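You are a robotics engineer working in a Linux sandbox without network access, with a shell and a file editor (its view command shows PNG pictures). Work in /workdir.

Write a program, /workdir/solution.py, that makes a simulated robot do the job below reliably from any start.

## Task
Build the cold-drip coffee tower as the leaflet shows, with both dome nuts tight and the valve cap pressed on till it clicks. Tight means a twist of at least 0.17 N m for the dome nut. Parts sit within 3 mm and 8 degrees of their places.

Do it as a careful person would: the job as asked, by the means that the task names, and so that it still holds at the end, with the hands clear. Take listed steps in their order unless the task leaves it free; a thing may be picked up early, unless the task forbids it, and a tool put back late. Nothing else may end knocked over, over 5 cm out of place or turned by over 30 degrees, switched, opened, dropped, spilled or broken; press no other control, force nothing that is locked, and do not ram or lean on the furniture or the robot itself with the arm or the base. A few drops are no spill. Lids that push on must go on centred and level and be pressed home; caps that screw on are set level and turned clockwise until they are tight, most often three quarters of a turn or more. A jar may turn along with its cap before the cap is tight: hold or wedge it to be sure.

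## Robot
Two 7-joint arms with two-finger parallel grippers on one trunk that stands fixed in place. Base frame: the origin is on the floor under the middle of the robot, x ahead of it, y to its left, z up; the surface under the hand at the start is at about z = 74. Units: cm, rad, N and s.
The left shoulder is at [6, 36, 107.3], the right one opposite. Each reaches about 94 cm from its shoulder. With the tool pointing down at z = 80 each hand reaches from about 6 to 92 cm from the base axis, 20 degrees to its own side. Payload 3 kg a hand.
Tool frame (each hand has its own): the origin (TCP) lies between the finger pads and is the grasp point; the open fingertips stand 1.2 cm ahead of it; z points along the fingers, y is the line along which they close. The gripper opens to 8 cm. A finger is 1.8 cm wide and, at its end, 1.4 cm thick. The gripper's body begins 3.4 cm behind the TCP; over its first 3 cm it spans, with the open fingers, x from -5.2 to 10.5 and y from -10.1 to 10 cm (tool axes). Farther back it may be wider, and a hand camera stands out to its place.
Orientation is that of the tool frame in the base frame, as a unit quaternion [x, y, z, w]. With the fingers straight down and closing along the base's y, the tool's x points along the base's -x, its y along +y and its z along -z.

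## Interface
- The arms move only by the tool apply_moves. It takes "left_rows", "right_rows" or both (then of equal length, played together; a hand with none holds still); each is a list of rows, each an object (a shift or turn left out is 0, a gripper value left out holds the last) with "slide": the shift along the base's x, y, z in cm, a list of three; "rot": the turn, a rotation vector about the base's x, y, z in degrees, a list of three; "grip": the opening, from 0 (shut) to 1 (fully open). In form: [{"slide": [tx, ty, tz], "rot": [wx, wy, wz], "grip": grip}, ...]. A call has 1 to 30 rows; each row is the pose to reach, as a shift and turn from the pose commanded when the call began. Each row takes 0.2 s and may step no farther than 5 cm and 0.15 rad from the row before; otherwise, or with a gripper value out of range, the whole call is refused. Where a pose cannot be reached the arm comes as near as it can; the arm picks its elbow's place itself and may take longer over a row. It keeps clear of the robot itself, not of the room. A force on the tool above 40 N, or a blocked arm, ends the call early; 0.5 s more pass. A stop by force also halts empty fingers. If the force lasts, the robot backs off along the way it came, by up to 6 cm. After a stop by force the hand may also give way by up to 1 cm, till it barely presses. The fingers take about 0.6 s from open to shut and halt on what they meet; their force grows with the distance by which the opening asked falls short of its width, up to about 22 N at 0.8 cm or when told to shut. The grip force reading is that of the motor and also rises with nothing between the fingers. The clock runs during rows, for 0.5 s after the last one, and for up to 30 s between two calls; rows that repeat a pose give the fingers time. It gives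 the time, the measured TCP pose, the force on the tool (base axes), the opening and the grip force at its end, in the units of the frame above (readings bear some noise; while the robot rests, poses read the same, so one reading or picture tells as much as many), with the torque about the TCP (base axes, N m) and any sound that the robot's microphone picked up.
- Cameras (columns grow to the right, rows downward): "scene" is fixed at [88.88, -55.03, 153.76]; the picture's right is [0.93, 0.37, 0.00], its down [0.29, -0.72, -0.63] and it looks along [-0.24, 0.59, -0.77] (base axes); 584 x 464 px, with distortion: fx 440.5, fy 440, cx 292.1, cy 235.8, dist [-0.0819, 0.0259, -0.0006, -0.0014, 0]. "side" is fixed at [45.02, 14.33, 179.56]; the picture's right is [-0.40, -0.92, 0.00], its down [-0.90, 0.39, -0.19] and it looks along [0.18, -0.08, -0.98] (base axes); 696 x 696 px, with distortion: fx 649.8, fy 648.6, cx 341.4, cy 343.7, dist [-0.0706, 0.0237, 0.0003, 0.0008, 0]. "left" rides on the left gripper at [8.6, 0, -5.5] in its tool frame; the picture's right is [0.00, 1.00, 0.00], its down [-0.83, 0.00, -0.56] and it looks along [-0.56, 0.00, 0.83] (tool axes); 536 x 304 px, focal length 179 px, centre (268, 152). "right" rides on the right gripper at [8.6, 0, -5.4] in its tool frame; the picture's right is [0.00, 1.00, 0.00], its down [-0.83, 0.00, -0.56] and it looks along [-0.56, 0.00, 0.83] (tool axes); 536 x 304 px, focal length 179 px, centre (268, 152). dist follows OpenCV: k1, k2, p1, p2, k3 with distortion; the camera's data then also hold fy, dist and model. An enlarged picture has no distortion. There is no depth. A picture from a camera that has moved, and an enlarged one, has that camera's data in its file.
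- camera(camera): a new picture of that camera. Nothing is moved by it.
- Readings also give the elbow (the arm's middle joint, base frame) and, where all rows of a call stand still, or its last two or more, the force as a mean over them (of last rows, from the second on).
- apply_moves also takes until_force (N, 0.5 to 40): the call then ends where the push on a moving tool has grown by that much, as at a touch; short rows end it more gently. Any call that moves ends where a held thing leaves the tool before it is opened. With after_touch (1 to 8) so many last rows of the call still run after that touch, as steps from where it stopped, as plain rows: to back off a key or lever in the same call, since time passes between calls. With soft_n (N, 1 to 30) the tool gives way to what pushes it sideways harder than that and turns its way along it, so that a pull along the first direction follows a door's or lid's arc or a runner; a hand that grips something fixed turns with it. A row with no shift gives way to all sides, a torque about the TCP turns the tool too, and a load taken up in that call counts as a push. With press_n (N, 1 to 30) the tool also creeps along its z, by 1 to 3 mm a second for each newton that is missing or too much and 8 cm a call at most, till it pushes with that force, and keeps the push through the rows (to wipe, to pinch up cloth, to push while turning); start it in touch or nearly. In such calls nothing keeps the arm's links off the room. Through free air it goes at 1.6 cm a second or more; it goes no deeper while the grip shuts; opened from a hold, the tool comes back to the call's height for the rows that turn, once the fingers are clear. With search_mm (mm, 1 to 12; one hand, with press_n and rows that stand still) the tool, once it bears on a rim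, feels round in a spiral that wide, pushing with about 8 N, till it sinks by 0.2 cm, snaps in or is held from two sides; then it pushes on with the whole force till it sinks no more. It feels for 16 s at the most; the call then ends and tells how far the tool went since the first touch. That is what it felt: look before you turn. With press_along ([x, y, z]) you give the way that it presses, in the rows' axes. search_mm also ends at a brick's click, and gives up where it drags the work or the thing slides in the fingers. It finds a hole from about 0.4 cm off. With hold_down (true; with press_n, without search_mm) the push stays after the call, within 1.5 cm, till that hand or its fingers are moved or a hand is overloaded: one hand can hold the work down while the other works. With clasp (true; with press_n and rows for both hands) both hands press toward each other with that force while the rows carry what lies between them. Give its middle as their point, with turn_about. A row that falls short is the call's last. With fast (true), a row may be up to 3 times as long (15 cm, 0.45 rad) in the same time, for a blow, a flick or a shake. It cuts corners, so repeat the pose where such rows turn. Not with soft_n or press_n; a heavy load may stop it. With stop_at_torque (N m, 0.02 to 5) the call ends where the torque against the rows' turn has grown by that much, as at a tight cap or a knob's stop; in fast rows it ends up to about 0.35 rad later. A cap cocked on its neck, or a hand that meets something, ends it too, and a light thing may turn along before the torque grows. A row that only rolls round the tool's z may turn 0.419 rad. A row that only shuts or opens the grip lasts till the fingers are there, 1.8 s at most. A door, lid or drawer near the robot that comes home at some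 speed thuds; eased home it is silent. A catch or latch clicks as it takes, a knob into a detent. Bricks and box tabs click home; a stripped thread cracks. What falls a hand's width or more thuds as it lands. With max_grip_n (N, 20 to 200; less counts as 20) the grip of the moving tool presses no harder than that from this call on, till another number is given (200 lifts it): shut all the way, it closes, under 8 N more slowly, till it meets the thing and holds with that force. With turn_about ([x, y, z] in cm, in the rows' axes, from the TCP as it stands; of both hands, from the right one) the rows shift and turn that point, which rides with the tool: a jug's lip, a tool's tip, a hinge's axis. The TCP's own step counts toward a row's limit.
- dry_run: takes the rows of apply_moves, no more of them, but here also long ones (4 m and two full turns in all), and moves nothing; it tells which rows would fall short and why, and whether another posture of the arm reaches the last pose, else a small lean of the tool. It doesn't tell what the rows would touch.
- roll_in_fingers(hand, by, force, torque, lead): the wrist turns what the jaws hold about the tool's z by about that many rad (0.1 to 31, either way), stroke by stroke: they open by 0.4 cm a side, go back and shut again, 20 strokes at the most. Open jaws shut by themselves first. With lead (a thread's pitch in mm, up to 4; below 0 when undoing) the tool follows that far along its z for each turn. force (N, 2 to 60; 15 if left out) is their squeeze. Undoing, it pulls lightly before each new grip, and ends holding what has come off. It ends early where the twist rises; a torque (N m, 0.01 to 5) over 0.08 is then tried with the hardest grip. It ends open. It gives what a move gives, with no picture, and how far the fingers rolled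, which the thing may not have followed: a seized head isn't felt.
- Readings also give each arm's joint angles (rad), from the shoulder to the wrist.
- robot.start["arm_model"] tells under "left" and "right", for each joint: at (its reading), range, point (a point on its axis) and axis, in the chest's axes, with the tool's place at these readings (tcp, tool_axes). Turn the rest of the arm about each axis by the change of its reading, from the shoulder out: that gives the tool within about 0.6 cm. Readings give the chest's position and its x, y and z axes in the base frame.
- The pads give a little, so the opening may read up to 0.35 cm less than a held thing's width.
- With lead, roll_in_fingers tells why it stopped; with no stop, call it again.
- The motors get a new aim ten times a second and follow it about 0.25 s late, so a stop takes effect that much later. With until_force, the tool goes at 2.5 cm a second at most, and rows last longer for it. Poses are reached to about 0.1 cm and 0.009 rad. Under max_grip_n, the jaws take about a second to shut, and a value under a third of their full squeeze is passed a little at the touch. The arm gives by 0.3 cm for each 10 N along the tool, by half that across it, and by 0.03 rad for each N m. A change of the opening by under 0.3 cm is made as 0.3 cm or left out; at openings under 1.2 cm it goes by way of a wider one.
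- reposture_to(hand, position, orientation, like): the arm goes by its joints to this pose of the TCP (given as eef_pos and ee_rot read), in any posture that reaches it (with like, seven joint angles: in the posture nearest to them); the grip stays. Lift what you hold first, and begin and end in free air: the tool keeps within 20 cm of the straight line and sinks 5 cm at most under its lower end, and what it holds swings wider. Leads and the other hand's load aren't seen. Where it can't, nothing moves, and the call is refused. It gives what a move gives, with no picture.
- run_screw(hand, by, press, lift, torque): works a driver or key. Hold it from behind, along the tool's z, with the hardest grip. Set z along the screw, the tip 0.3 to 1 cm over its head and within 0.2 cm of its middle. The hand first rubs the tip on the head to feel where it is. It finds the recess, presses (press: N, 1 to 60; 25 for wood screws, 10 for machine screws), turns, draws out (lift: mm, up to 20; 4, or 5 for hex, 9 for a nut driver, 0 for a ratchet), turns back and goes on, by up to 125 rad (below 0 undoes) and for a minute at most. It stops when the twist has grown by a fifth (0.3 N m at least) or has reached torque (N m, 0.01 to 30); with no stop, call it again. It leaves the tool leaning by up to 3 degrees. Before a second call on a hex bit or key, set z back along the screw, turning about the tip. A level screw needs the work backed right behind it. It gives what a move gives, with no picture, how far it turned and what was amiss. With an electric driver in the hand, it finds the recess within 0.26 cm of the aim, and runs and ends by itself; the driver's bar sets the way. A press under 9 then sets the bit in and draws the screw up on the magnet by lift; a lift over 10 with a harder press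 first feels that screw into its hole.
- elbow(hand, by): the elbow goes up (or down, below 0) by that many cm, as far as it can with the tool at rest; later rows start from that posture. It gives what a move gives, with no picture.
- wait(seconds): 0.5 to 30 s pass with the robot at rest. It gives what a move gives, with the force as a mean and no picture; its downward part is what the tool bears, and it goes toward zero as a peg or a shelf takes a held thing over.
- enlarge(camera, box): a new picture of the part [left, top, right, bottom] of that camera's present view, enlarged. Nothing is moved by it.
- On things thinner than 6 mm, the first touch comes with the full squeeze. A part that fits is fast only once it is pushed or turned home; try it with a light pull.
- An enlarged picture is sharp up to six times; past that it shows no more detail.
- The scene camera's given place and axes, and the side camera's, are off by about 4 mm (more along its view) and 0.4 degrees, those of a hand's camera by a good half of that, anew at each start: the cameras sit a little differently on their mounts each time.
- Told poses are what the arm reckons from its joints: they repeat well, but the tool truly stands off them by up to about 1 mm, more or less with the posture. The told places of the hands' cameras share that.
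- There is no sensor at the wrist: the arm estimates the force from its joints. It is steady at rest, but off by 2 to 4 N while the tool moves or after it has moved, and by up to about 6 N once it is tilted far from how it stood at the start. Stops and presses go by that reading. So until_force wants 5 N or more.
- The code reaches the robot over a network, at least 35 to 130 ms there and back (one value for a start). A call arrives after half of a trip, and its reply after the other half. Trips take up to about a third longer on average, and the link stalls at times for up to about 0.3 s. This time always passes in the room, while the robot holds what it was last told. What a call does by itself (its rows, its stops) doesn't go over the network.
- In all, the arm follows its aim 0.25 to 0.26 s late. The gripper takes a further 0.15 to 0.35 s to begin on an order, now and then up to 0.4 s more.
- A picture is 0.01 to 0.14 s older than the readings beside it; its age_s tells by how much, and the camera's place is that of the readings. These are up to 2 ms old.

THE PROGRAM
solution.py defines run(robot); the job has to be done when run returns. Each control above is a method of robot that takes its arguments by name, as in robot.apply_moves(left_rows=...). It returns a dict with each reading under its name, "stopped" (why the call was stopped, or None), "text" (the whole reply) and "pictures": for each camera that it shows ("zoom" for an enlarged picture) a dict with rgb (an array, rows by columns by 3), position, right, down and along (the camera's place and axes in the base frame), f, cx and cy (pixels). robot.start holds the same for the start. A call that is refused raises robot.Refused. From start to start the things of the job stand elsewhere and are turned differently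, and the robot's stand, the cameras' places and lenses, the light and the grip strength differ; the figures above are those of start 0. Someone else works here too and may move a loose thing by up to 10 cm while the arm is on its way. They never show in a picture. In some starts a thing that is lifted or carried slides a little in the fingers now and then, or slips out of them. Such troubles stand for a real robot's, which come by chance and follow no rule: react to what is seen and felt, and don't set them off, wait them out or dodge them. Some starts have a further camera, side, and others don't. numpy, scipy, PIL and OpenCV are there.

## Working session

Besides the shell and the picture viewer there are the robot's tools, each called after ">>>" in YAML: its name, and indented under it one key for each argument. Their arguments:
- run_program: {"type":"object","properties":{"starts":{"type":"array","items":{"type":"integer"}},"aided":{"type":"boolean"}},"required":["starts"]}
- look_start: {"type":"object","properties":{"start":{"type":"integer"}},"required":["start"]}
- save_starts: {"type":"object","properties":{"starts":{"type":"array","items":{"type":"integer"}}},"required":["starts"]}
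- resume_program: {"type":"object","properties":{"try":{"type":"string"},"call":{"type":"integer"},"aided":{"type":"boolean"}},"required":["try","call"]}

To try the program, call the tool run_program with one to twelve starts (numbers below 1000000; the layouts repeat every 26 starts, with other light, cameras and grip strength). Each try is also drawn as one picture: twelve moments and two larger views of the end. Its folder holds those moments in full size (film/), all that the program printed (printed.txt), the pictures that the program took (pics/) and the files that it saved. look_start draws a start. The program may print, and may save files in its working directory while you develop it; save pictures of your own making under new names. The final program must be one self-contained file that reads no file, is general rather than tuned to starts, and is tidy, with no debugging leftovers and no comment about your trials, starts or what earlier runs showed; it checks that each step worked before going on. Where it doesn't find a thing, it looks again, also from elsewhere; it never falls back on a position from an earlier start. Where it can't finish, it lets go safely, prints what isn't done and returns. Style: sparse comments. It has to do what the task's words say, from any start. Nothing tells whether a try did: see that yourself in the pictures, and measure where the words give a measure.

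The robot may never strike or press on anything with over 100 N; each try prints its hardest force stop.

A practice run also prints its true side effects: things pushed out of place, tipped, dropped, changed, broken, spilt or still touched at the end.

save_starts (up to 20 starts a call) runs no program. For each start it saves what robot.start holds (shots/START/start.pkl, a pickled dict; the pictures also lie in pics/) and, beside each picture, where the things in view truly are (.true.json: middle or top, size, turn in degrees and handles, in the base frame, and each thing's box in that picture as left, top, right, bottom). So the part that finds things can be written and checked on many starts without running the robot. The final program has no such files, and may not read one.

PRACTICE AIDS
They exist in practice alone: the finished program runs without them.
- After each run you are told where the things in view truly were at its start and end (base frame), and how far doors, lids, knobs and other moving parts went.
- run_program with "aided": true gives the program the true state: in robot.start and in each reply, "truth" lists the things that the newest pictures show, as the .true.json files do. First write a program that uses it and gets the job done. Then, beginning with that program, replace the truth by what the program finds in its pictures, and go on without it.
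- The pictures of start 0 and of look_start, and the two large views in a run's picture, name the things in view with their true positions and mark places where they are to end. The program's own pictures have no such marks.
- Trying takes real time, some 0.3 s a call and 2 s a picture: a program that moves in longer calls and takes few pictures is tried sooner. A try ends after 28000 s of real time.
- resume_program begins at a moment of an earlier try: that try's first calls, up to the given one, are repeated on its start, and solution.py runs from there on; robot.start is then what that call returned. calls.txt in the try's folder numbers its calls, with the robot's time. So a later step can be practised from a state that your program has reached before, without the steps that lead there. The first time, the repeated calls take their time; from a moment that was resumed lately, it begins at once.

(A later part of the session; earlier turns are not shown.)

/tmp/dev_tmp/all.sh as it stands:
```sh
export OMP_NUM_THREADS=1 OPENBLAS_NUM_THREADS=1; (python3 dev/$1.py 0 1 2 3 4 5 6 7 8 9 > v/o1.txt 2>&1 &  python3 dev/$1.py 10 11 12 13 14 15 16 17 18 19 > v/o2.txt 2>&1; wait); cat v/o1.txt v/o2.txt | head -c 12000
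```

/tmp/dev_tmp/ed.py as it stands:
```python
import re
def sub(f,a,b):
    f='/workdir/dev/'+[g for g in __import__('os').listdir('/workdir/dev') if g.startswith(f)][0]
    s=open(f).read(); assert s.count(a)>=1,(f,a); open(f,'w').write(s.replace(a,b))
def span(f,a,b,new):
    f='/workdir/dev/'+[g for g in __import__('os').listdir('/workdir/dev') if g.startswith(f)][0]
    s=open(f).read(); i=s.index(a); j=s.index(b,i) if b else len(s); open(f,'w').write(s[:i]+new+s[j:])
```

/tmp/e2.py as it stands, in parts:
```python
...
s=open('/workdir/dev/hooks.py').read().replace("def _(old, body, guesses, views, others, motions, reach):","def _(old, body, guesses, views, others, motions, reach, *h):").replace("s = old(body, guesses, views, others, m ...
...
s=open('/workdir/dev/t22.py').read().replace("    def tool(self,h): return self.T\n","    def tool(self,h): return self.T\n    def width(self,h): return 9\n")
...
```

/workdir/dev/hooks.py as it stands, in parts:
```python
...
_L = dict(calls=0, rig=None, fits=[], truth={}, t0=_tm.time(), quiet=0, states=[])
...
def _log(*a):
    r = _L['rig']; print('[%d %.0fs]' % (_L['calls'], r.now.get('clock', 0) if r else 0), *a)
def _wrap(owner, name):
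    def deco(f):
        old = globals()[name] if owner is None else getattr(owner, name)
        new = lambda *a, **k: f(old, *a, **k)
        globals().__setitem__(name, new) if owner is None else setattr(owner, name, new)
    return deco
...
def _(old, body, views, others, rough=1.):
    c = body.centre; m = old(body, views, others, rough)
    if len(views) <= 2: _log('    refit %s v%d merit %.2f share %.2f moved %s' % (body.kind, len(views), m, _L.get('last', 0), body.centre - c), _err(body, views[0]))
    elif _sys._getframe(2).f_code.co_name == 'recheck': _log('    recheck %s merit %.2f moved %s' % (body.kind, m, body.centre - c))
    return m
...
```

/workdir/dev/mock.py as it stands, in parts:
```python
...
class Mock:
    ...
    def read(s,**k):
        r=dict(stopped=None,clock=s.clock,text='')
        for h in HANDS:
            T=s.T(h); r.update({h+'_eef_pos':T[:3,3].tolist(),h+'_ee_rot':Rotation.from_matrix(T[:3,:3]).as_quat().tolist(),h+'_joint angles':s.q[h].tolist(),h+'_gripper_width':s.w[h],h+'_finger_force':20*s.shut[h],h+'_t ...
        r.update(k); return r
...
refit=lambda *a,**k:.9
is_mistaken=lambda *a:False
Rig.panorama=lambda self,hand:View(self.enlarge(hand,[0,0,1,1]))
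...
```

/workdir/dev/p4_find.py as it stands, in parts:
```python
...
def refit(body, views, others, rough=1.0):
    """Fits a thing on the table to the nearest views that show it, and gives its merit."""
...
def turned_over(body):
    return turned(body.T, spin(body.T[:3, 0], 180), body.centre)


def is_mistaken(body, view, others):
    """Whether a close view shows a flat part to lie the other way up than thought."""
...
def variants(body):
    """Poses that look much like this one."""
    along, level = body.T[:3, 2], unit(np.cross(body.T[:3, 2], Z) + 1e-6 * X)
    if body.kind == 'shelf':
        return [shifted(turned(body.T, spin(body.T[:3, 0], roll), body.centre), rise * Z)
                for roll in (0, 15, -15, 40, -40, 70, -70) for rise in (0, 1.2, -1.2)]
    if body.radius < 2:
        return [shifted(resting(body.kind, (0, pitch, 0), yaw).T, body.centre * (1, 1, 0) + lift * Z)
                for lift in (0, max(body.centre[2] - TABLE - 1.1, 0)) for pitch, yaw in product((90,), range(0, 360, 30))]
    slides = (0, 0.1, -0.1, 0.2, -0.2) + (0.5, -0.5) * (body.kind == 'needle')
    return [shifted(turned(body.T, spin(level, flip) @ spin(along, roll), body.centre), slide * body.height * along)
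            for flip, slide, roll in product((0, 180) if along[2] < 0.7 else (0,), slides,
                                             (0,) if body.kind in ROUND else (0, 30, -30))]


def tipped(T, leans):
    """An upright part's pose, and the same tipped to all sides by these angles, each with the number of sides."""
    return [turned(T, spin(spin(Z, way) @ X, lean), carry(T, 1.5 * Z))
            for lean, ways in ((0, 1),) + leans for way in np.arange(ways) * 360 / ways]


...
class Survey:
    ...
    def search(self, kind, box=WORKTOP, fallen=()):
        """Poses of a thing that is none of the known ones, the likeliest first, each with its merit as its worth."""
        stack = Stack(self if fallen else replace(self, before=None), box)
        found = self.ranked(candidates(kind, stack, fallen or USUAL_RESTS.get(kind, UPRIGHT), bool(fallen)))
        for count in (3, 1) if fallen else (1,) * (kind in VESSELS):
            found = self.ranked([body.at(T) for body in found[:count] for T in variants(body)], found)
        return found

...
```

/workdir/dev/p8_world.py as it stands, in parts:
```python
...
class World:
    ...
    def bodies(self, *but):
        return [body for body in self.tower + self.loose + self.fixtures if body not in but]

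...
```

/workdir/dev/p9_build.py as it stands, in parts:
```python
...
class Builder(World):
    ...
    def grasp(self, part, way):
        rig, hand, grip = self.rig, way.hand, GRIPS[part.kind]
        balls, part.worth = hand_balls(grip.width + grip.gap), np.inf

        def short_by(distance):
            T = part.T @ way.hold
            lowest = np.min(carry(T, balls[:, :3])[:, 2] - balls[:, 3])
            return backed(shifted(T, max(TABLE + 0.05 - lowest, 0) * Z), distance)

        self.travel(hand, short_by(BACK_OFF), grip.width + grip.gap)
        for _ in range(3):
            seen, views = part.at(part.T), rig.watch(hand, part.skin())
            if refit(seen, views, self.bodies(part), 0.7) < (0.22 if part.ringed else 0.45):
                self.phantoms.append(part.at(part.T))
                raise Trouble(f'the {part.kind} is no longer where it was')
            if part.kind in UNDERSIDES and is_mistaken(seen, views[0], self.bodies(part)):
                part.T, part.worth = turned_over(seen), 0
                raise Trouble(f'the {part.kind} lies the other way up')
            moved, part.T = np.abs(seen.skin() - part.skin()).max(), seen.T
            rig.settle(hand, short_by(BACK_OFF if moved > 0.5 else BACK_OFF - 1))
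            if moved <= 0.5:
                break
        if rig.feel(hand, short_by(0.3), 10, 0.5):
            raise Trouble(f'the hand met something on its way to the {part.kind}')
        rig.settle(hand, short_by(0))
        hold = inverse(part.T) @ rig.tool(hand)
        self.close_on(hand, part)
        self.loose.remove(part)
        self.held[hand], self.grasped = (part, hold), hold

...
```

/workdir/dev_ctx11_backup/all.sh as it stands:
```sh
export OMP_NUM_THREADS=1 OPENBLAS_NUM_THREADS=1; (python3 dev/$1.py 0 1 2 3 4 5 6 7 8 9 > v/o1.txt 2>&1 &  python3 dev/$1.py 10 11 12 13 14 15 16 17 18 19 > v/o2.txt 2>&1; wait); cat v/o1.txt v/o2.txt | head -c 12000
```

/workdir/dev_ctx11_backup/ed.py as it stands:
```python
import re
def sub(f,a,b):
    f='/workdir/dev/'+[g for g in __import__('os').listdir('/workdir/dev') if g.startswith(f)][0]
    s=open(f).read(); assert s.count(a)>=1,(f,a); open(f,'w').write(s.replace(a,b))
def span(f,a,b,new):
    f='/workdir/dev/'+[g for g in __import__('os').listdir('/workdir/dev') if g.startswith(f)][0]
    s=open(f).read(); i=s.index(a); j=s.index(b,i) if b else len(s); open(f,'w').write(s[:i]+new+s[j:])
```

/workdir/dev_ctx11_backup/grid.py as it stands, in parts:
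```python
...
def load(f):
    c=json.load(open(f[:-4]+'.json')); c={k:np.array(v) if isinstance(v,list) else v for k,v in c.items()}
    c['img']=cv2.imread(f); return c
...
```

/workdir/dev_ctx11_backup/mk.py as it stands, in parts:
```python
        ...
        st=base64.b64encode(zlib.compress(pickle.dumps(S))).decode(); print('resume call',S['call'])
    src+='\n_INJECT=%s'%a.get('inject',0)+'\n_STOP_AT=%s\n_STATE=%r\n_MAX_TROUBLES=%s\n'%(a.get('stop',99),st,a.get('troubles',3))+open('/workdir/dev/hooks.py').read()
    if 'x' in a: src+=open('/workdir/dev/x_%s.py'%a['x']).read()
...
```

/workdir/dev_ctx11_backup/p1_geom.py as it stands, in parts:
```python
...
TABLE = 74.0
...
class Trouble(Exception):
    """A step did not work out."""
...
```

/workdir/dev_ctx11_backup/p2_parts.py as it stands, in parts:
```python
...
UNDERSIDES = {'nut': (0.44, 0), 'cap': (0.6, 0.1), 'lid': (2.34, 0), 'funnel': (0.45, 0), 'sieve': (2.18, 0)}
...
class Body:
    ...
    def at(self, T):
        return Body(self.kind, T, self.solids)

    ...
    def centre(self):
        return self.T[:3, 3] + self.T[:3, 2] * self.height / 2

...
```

```bash
cd /workdir; export OMP_NUM_THREADS=1 OPENBLAS_NUM_THREADS=1; python3 - <<'E'
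exec(open('/workdir/dev/ed.py').read())
sub('p4',"""                for lift in (0, max(body.centre[2] - TABLE - 1.1, 0)) for pitch, yaw in product((90,), range(0, 360, 30))]""","""                for lift in (0, max(body.centre[2] - TABLE - 1.1, 0))
                for pitch, yaw in [(0, 0), *product((90,), range(0, 360, 30))]]""")
sub('p4',"def tipped(T, leans):",'''def truer_pose(body, worth, views, others):
    """Another pose for a small or flat part, if close views show that it does not lie as was thought."""
    rivals = [body.at(T) for T in variants(body)] if body.radius < 2 and worth < 1.2 else []
    worths = [refit(rival, views, others) for rival in rivals]
    if rivals and max(worths) > worth + 0.2:
        return rivals[np.argmax(worths)].T
    return turned_over(body) if body.kind in UNDERSIDES and is_mistaken(body, views[0], others) else None


def tipped(T, leans):''')
span('p9',"            if refit(seen, views, self.bodies(part), 0.7) <","            moved, part.T =","""            worth = refit(seen, views, self.bodies(part), 0.7)
            if worth < (0.22 if part.ringed else 0.45):
                self.phantoms.append(part.at(part.T))
                raise Trouble(f'the {part.kind} is no longer where it was')
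            truer = truer_pose(seen, worth, views, self.bodies(part))
            if truer is not None:
                part.T, part.worth = truer, 0
                raise Trouble(f'the {part.kind} does not lie as it seemed to')
""")
sub('hooks',"    if len(views) <= 2: _log('    refit","    if len(views) <= 2 and not _L['quiet']: _log('    refit")
open('/workdir/dev/hooks.py','a').write('''@_wrap(None, 'truer_pose')
def _(old, *a):
    _L['quiet'] += 1
    try: return old(*a)
    finally: _L['quiet'] -= 1
''')
sub('mock',"is_mistaken=lambda *a:False","truer_pose=lambda *a:None")
E
time sh dev/all.sh t8 | cut -c1-200
```

```text
0 tower 17 sim 1059 real 20 nut r c6.2 lean 20/20 | t35 | t110 | nut l c3.2 lean 0/0 | t170 | t25
1 tower 17 sim 1058 real 20 glass l c7.6 lean 33/75 | nut r c6.6 lean 20/20 | t60 | t80 | nut r c6.7 lean 0/0 | t95 | t170
2 tower 17 sim 1056 real 20 nut r c3.7 lean 0/0 | t80 | t170 | nut r c4.8 lean 0/0 | t170 | t70
3 tower 17 sim 1108 real 21 cap r c4.1 lean 10/10 STAGE | nut r c4.4 lean 10/9 | t115 | t50 | nut r c7.4 lean 10/9 | t170 | t80
4 tower 17 sim 1078 real 24 nut r c4.0 lean 0/0 | t105 | t45 | nut l c6.2 lean 20/20 | t125 | t105
5 tower 17 sim 1076 real 24 nut r c4.0 lean 0/0 | t45 | t105 | nut l c5.8 lean 10/10 | t170 | t45 | tank r c7.3 lean 45/45
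6 tower 17 sim 1106 real 26 tank l c6.2 lean 14/50 STAGE | nut l c6.6 lean 10/10 | t85 | t100 | nut l c6.3 lean 20/20 | t80 | t105
7 tower 17 sim 1111 real 21 tank l c5.8 lean 30/30 STAGE | nut r c4.3 lean 0/0 | t40 | t115 | nut r c6.3 lean 0/0 | t95 | t170
8 tower 17 sim 1157 real 69 nut r c3.2 lean 0/0 | t145 | t170 | nut r c9.2 lean 10/10 | t75 | t70
9 tower 17 sim 1043 real 20 nut r c3.7 lean 0/0 | t105 | t45 | nut l c3.3 lean 0/0 | t170 | t30
10 tower 17 sim 1058 real 21 nut l c3.2 lean 0/0 | t105 | t170 | nut l c3.3 lean 0/0 | t130 | t170
11 tower 17 sim 1029 real 21 nut r c5.7 lean 10/9 | t65 | t105 | nut l c3.3 lean 0/0 | t170 | t150
12 tower 17 sim 1140 real 19 sieve l c3.1 lean 10/10 STAGE | tank l c8.6 lean 14/50 STAGE | nut r c4.3 lean 0/0 | t40 | t110 | nut l c3.4 lean 0/0 | t170 | t65
13 tower 17 sim 1094 real 18 cap r c2.3 lean 0/0 STAGE | nut r c3.8 lean 0/0 | t105 | t45 | nut l c5.2 lean 10/10 | t75 | t70
14 tower 17 sim 1079 real 19 cap r c3.6 lean 10/10 STAGE | nut r c3.6 lean 0/0 | t115 | t35 | nut l c5.5 lean 10/10 | t80 | t65
15 tower 17 sim 1104 real 20 nut r c3.8 lean 0/0 | t170 | t125 | nut r c6.3 lean 0/0 | t110 | t170
16 tower 17 sim 1213 real 30 glass l c7.3 lean 13/51 STAGE | nut l c6.8 lean 0/0 | t170 | t85 | nut l c4.0 lean 10/10 | t170 | t75
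17 tower 17 sim 1171 real 27 shelf r c5.7 lean 1/0 STAGE | tank l c8.1 lean 33/33 STAGE | nut l c6.2 lean 0/0 | t170 | t85 | nut l c5.3 lean 10/10 | t50 | t125
18 tower 17 sim 1096 real 20 cap r c2.7 lean 10/10 STAGE | nut r c3.6 lean 0/0 | t115 | t35 | nut r c6.3 lean 0/0 | t110 | t170
19 tower 17 sim 1147 real 23 glass l c5.4 lean 0/35 STAGE | lid l c7.9 lean 30/30 STAGE | cap r c8.9 lean 45/24 STAGE | nut r c4.7 lean 10/10 | t55 | t120 | nut r c6.4 lean 0/0 | t105 | t170
real	4m23.921s
user	8m0.839s
sys	0m0.339s
```

```bash
cd /workdir; cat > dev/nuts.py <<'E'
import re,glob,sys
for f in sorted(sum((glob.glob('/workdir/runs/%s_*/printed.txt'%r) for r in sys.argv[1:]),[])):
    G=[]
    for l in open(f):
        if 'free turn -1' in l: G.append([])
        m=re.search(r'stroke (\w+) (\d+) of (\d+) z (\S+) w \S+ F \[(.*?)\] Tz (\S+)',l)
        if m and G: G[-1].append((m[1][0],int(m[2]),int(m[3]),float(m[4]),m[6]))
    for g in G:
        if g: print(f.split('/')[3],len(g),'turns %.1f'%(sum(x[1] for x in g)/360),'of',g[-1][2],'dz %.2f'%(g[-1][3]-g[0][3]),' '.join('%s%d(%s)'%(x[0],x[1],x[4]) for x in g[-5:]))
E
python3 dev/nuts.py 033 034
```

```text
034_start105 30 turns 8.1 of 37 dz -0.69 F132(-0.17) T18(0.04) T17(0.06) T17(0.07) F36(0.09)
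034_start105 22 turns 6.4 of 37 dz -0.61 T52(0.05) T1(-0.22) T2(-0.23) T0(-0.19) F36(0.15)
034_start107 20 turns 6.1 of 36 dz -0.62 T127(-0.26) T2(-0.24) T2(-0.1) T1(-0.21) F36(0.09)
034_start107 22 turns 6.1 of 36 dz -0.44 T59(0.16) T1(0.02) T1(-0.1) T2(-0.14) F35(0.61)
034_start108 27 turns 6.2 of 36 dz -0.58 T146(-0.06) T2(-0.02) T1(0.03) T0(0.0) F36(0.2)
034_start108 26 turns 6.7 of 37 dz -0.79 F141(0.08) T2(0.02) T0(-0.01) T1(0.05) F36(0.13)
034_start109 21 turns 6.2 of 37 dz -0.57 T85(0.13) T1(-0.02) T1(0.05) T8(-0.03) F37(0.13)
034_start109 25 turns 7.0 of 36 dz -0.74 T152(0.03) T4(0.1) T1(0.0) T1(0.1) F36(0.27)
034_start110 22 turns 6.2 of 37 dz -0.64 T107(0.04) T9(-0.18) T14(-0.3) T1(-0.15) F36(0.02)
034_start111 22 turns 6.6 of 37 dz -0.67 T146(0.16) T1(0.16) T8(-0.06) T33(-0.04) F37(0.24)
034_start111 18 turns 6.3 of 37 dz -0.59 F161(0.34) T12(-0.01) T14(0.13) T15(0.13) F37(0.22)
034_start113 19 turns 6.3 of 36 dz -0.75 T84(-0.2) T1(-0.11) T1(-0.22) T1(-0.17) F36(0.29)
034_start113 25 turns 5.7 of 36 dz -0.57 F137(0.01) T19(-0.17) T23(-0.2) T25(-0.11) F36(-0.12)
```

```bash
cd /workdir; cat > dev/nuts2.py <<'E'
import re,glob,sys
f='/workdir/runs/%s/printed.txt'%sys.argv[1]; G=[]
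for l in open(f):
    if 'free turn -1' in l: G.append([])
    m=re.search(r'stroke (\w+) (\d+) of (\d+) z (\S+) w (\S+) F \[(.*?)\] Tz (\S+) helper F \[(.*?)\] Tz (\S+)',l)
    if m and G: G[-1].append('%s%s(%s|%s z%s)'%(m[1][0],m[2],m[7],m[9],m[4][-4:]))
print(' '.join(G[int(sys.argv[2])]))
E
python3 dev/nuts2.py 034_start105 0; echo; python3 dev/nuts2.py 034_start113 1; echo; python3 dev/nuts2.py 034_start111 0; python3 - <<'E'
import pickle,glob
for r in sorted(glob.glob('/workdir/runs/034_*')):
    L=pickle.load(open(r+'/log.pkl','rb')); f=[f for f in L['fits'] if f['truth'] and any(t['name']=='dome nut' for t in f['truth'])]
    if f: t=[t for t in f[-1]['truth'] if t['name'] in('dome nut',) or (t['name']=='tower shelf' and t['centre'][2]>95)]; print(r[-3:],[(x['name'][-5:],x['centre']) for x in t])
print([t for t in f[-1]['truth'] if t['name']=='dome nut'])
E
```

```text
F36(0.03|0.22 z2.52) F132(-0.18|0.17 z2.46) F132(-0.24|0.0 z2.39) F132(-0.07|-0.01 z2.32) F132(-0.02|-0.08 z2.37) F132(-0.15|0.1 z2.28) F131(-0.05|0.05 z2.21) F132(0.02|0.09 z2.21) T58(0.1|0.19 z2.20) F131(-0.11|0.04 z2.13) F132(0.02|0.04 z2.14) F132(-0.11|0.0 z2.07) F131(-0.06|0.05 z2.02) F132(-0.17|0.22 z2.04) F132(-0.15|0.08 z2.05) F131(-0.18|0.07 z2.02) F132(-0.13|0.01 z1.94) F132(0.22|-0.25 z1.92) T12(0.12|-0.06 z1.90) T14(0.09|-0.13 z1.94) F132(-0.11|0.03 z1.84) F131(-0.11|0.0 z1.86) T45(0.01|0.02 z1.81) T19(-0.01|0.14 z1.84) F131(-0.26|0.05 z1.87) F132(-0.17|0.14 z1.86) T18(0.04|-0.04 z1.82) T17(0.06|0.18 z1.85) T17(0.07|0.08 z1.86) F36(0.09|-0.06 z1.83)

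F92(-0.18|-0.35 z2.45) F137(-0.14|-0.34 z2.36) F137(-0.21|-0.33 z2.34) F137(-0.19|-0.1 z2.26) T115(-0.12|-0.2 z2.29) F137(-0.09|-0.29 z2.28) T85(0.01|-0.19 z2.26) T11(-0.04|-0.14 z2.22) F137(-0.08|-0.18 z2.18) F136(-0.27|0.04 z2.08) F137(-0.02|-0.26 z2.07) T20(-0.1|-0.03 z2.06) T10(0.0|-0.22 z2.07) T15(-0.09|-0.25 z2.07) T49(-0.06|-0.27 z2.07) F137(-0.12|-0.26 z2.04) T21(0.03|-0.18 z2.00) T30(-0.15|-0.21 z2.01) T136(0.12|-0.27 z2.01) F137(0.0|-0.29 z1.88) F137(0.01|-0.13 z1.83) T19(-0.17|-0.22 z1.94) T23(-0.2|-0.24 z1.91) T25(-0.11|-0.23 z1.90) F36(-0.12|-0.33 z1.88)

F47(0.01|0.16 z2.55) F146(0.05|0.15 z2.56) F146(0.08|0.09 z2.45) F146(-0.02|0.06 z2.41) F146(0.13|0.11 z2.28) F147(0.01|0.14 z2.34) F147(0.09|0.19 z2.22) T22(0.01|0.18 z2.30) F147(0.18|-0.08 z2.20) F147(0.18|0.08 z2.16) F147(0.05|0.21 z2.16) T56(0.12|0.14 z2.14) F147(0.13|0.11 z2.05) F146(0.13|-0.03 z2.08) F147(0.09|0.16 z2.01) F147(0.09|0.1 z1.98) T127(0.07|0.07 z1.90) T146(0.16|0.22 z1.87) T1(0.16|0.09 z1.93) T8(-0.06|0.17 z1.89) T33(-0.04|0.22 z1.90) F37(0.24|-0.13 z1.88)
105 [('shelf', [77.3, -3.5, 99.6]), ('e nut', [76.8, 3.2, 101.1])]
106 [('e nut', [53.4, -13.0, 74.9])]
107 [('shelf', [56.8, -3.0, 99.6]), ('e nut', [56.8, 3.8, 101.1])]
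108 [('shelf', [63.6, -1.6, 99.6]), ('e nut', [63.6, 5.2, 101.1])]
109 [('shelf', [64.6, -0.6, 99.6]), ('e nut', [64.9, 6.2, 101.1])]
110 [('shelf', [73.3, -2.6, 99.6]), ('e nut', [77.0, 3.0, 101.1])]
111 [('shelf', [72.8, -4.4, 99.6]), ('e nut', [72.9, -11.1, 101.1])]
113 [('shelf', [62.5, 2.0, 99.6]), ('e nut', [61.9, -4.8, 101.1])]
[{'name': 'dome nut', 'centre': [61.9, -4.8, 101.1], 'size': [2.5, 2.5, 1.8], 'yaw': -129.0, 'tilt': 0, 'foot_top_z': [100.2, 102.0]}]
```

```bash
cd /workdir; cat > dev/nuts3.py <<'E'
import re,glob,sys,numpy as np,collections
N=[]
for f in sorted(glob.glob('/workdir/runs/0[23]*/printed.txt')):
    if int(f.split('/')[3][:3])<int(sys.argv[1]): continue
    G=[]
    for l in open(f):
        if 'free turn -1' in l: G.append([])
        m=re.search(r'stroke (\w+) (\d+) of (\d+) z (\S+) w (\S+) F \[(.*?)\] Tz (\S+)',l)
        if m and G: G[-1].append((m[1][0]=='T',int(m[2]),int(m[3])))
    N+=[(f.split('/')[3],g) for g in G if len(g)>10]
false=[];runs=collections.Counter();n=0;first=[];never=[]
for name,g in N:
    tot=np.cumsum([x[1] for x in g])/360; r=0; best=0
    for x,t in zip(g,tot):
        if t<5:
            n+=1
            if x[0]: false.append(x[1])
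            r=r+1 if x[0] and x[1]<40 else 0; best=max(best,r)
    runs[best]+=1
    c=[t for x,t in zip(g,tot) if x[0] and x[1]<=5 and t>=5]
    if c: first.append(c[0])
    else: never.append('%s %.1f %s'%(name[:3]+name[9:],tot[-1],''.join('%s%d '%('FT'[x[0]],x[1]) for x in g[-7:-1])))
print(len(N),'nuts; strokes',n,'false',len(false),np.histogram(false,[0,3,6,9,12,16,20,30,40,200])[0],'longest runs',sorted(runs.items()))
print('first certain',np.round(np.quantile(first,[0,.05,.25,.5,.75,.95,1]),2),len(first)); print('\n'.join(never))
E
python3 dev/nuts3.py 22 | cut -c1-150
```

```text
75 nuts; strokes 1053 false 301 [  1   3   9  12  18  21  42  24 171] longest runs [(0, 28), (1, 31), (2, 11), (3, 4), (5, 1)]
first certain [5.02 5.98 6.03 6.09 6.15 6.42 8.02] 55
02232 6.2 F162 T148 T134 T14 T18 T19 
02245 6.3 F162 F162 T147 T15 T19 T20 
02245 6.3 F152 T147 T129 T13 T13 T13 
02453 8.6 T44 F132 T18 F132 T78 T107 
02463 8.3 T19 T50 T83 T19 T20 T6 
02463 6.3 T26 F162 F161 T13 T19 T26 
02471 6.2 F141 T116 T141 T7 T18 T19 
02556 7.2 T46 T17 F161 T17 T18 T22 
02557 6.7 T126 T45 F161 T15 T17 T16 
02559 6.2 T43 T69 T154 T6 T8 T10 
02561 6.3 F162 F162 T160 T10 T10 T13 
02567 6.2 F162 F162 T123 T10 T12 T14 
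02764 6.2 F162 T83 T70 T34 T7 T11 
02779 6.2 T40 F162 T161 T10 T11 T17 
02781 5.8 T19 T20 T67 T11 T9 T7 
02784 6.3 F162 T11 T127 T10 T13 T15 
02789 6.1 F161 F162 F161 T35 T10 T14 
034105 8.1 T19 F131 F132 T18 T17 T17 
034111 6.3 F162 F161 F161 T12 T14 T15 
034113 5.7 T136 F137 F137 T19 T23 T25 
```

```bash
cd /workdir; cat dev/x_twist.py; for r in 034_start105 034_start113 027_start81 024_start63; do echo $r; grep -E "pick nut|STEP 1[123]" runs/$r/printed.txt | cut -c1-150; done; python3 dev/nuts3.py 22 >/dev/null; python3 - <<'E'
import sys; sys.argv=['',22]
import io,contextlib
with contextlib.redirect_stdout(io.StringIO()): exec(open('/workdir/dev/nuts3.py').read())
for name,g in N:
    tot=np.cumsum([x[1] for x in g])/360; c=[t for x,t in zip(g,tot) if x[0] and x[1]<=5 and t>=5]
    if c and not 5.9<c[0]<6.3: print(name,'%.2f %.2f'%(c[0],tot[-1]),''.join('%s%d '%('FT'[x[0]],x[1]) for x in g[-12:-1]))
E
```

```text
@_wrap(Rig, 'play')
def _(old, self, paths, opening=None, **o):
    r = old(self, paths, opening, **o); f = _sys._getframe(2); h = next(iter(paths))
    while f and f.f_code.co_name != 'tighten': f = f.f_back
    if f and opening is None and not f.f_locals['post_held']:
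        t = self.now['text']; T = self.call('camera', camera='scene').get('truth') or []
        _log('  JAWS tot %.0f' % f.f_locals['total'], r, 'z', self.now[h + '_eef_pos'][2], 'F', self.now[h + '_wrist_force'], 'Tz', self.now[h + '_torque'][2], 'w', self.width(h), [t['yaw'] for t in T if 'post' in t['name'] and t['centre'][0] > 75 or 'shelf' in t['name']])
    return r
034_start105
[546 900s] STEP 11 nut real 1076
[556 933s]   pick nut [55.34 -6.19 74.86] tilt 0 right cost 6.4 lean 20/19 hold [0.   0.   1.78] to [ 76.75   3.21 100.12]
[721 1281s] STEP 12 nut real 1790
[721 1281s]   pick nut [ 50.24 -27.82  74.86] tilt 0 right cost 6.6 lean 0/0 hold [0.   0.   1.78] to [ 77.97 -10.39 100.12]
[875 1613s] STEP 13 tank real 2391
034_start113
[618 924s] STEP 11 nut real 999
[629 950s]   pick nut [45.42 -9.51 74.86] tilt 0 right cost 3.3 lean 0/0 hold [0.   0.   1.78] to [ 62.94   8.26 100.12]
[736 1204s] STEP 12 nut real 1555
[736 1204s]   pick nut [ 58.05 -13.18  74.86] tilt 0 left cost 4.1 lean 0/0 hold [0.   0.   1.78] to [ 61.88  -4.72 100.12]
[901 1531s] STEP 13 tank real 2175
027_start81
[503 635s] STEP 11 nut real 680
[512 648s]   pick nut [ 52.84 -16.    74.86] tilt 0 right cost 4.1 lean 10/10 hold [0.   0.   1.78] to [ 56.78   3.69 100.12]
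[627 903s] STEP 12 nut real 1174
[627 903s]   pick nut [ 59.42 -17.35  74.86] tilt 0 right cost 7.4 lean 10/10 hold [0.   0.   1.78] to [ 56.7   -9.91 100.12]
[732 1020s] STEP 12 nut real 1275
[732 1020s]   pick nut [ 59.27 -17.64  74.86] tilt 0 right cost 7.2 lean 0/0 hold [0.   0.   1.62] to [ 56.73  -9.88 100.12]
[897 1340s] STEP 13 tank real 1835
024_start63
[744 890s] STEP 11 nut real 904
[744 890s]   pick nut [ 60.88 -25.43  74.86] tilt 0 right cost 5.8 lean 10/10 hold [0.   0.   1.78] to [ 69.19  11.07 100.12]
[816 947s] STEP 11 nut real 960
[816 947s]   pick nut [ 61.06 -28.49  74.86] tilt 0 right cost 6.4 lean 10/10 hold [0.   0.   1.62] to [ 69.19  11.07 100.12]
[978 1322s] STEP 12 nut real 1405
[978 1322s]   pick nut [ 45.35 -19.76  74.86] tilt 0 left cost 3.2 lean 0/0 hold [0.   0.   1.78] to [ 59.64   1.39 100.12]
[1117 1616s] STEP 13 tank real 1754
022_start34 6.30 6.42 F136 F137 F137 F137 F137 F136 F136 F136 T14 T4 T6 
025_start59 8.02 8.06 T46 F98 T27 T79 T19 T53 F97 F96 T18 T79 T1 
025_start61 7.09 7.29 F162 F162 T74 T15 F161 T17 T16 F162 T3 T19 T16 
027_start52 6.38 6.48 T63 F116 F117 T62 T30 T104 T15 F117 T1 T1 T2 
027_start52 5.02 6.62 T13 F162 T15 T11 F162 T4 T13 T156 T2 T2 T2 
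030_start86 6.32 6.42 F136 F136 T80 T17 F137 F137 T62 F137 T24 T15 T1 
034_start109 6.45 7.00 T50 T13 F162 F162 F161 T1 T3 T152 T4 T1 T1 
034_start111 6.40 6.62 F147 T56 F147 F146 F147 F147 T127 T146 T1 T8 T33 
```

```bash
cd /workdir; wc -l dev/p[0-9]_*.py
```

```text
   149 dev/p1_geom.py
   159 dev/p2_parts.py
   229 dev/p3_view.py
   359 dev/p4_find.py
   218 dev/p5_arm.py
   204 dev/p6_plan.py
   131 dev/p7_rig.py
   193 dev/p8_world.py
   621 dev/p9_build.py
  2263 total
```

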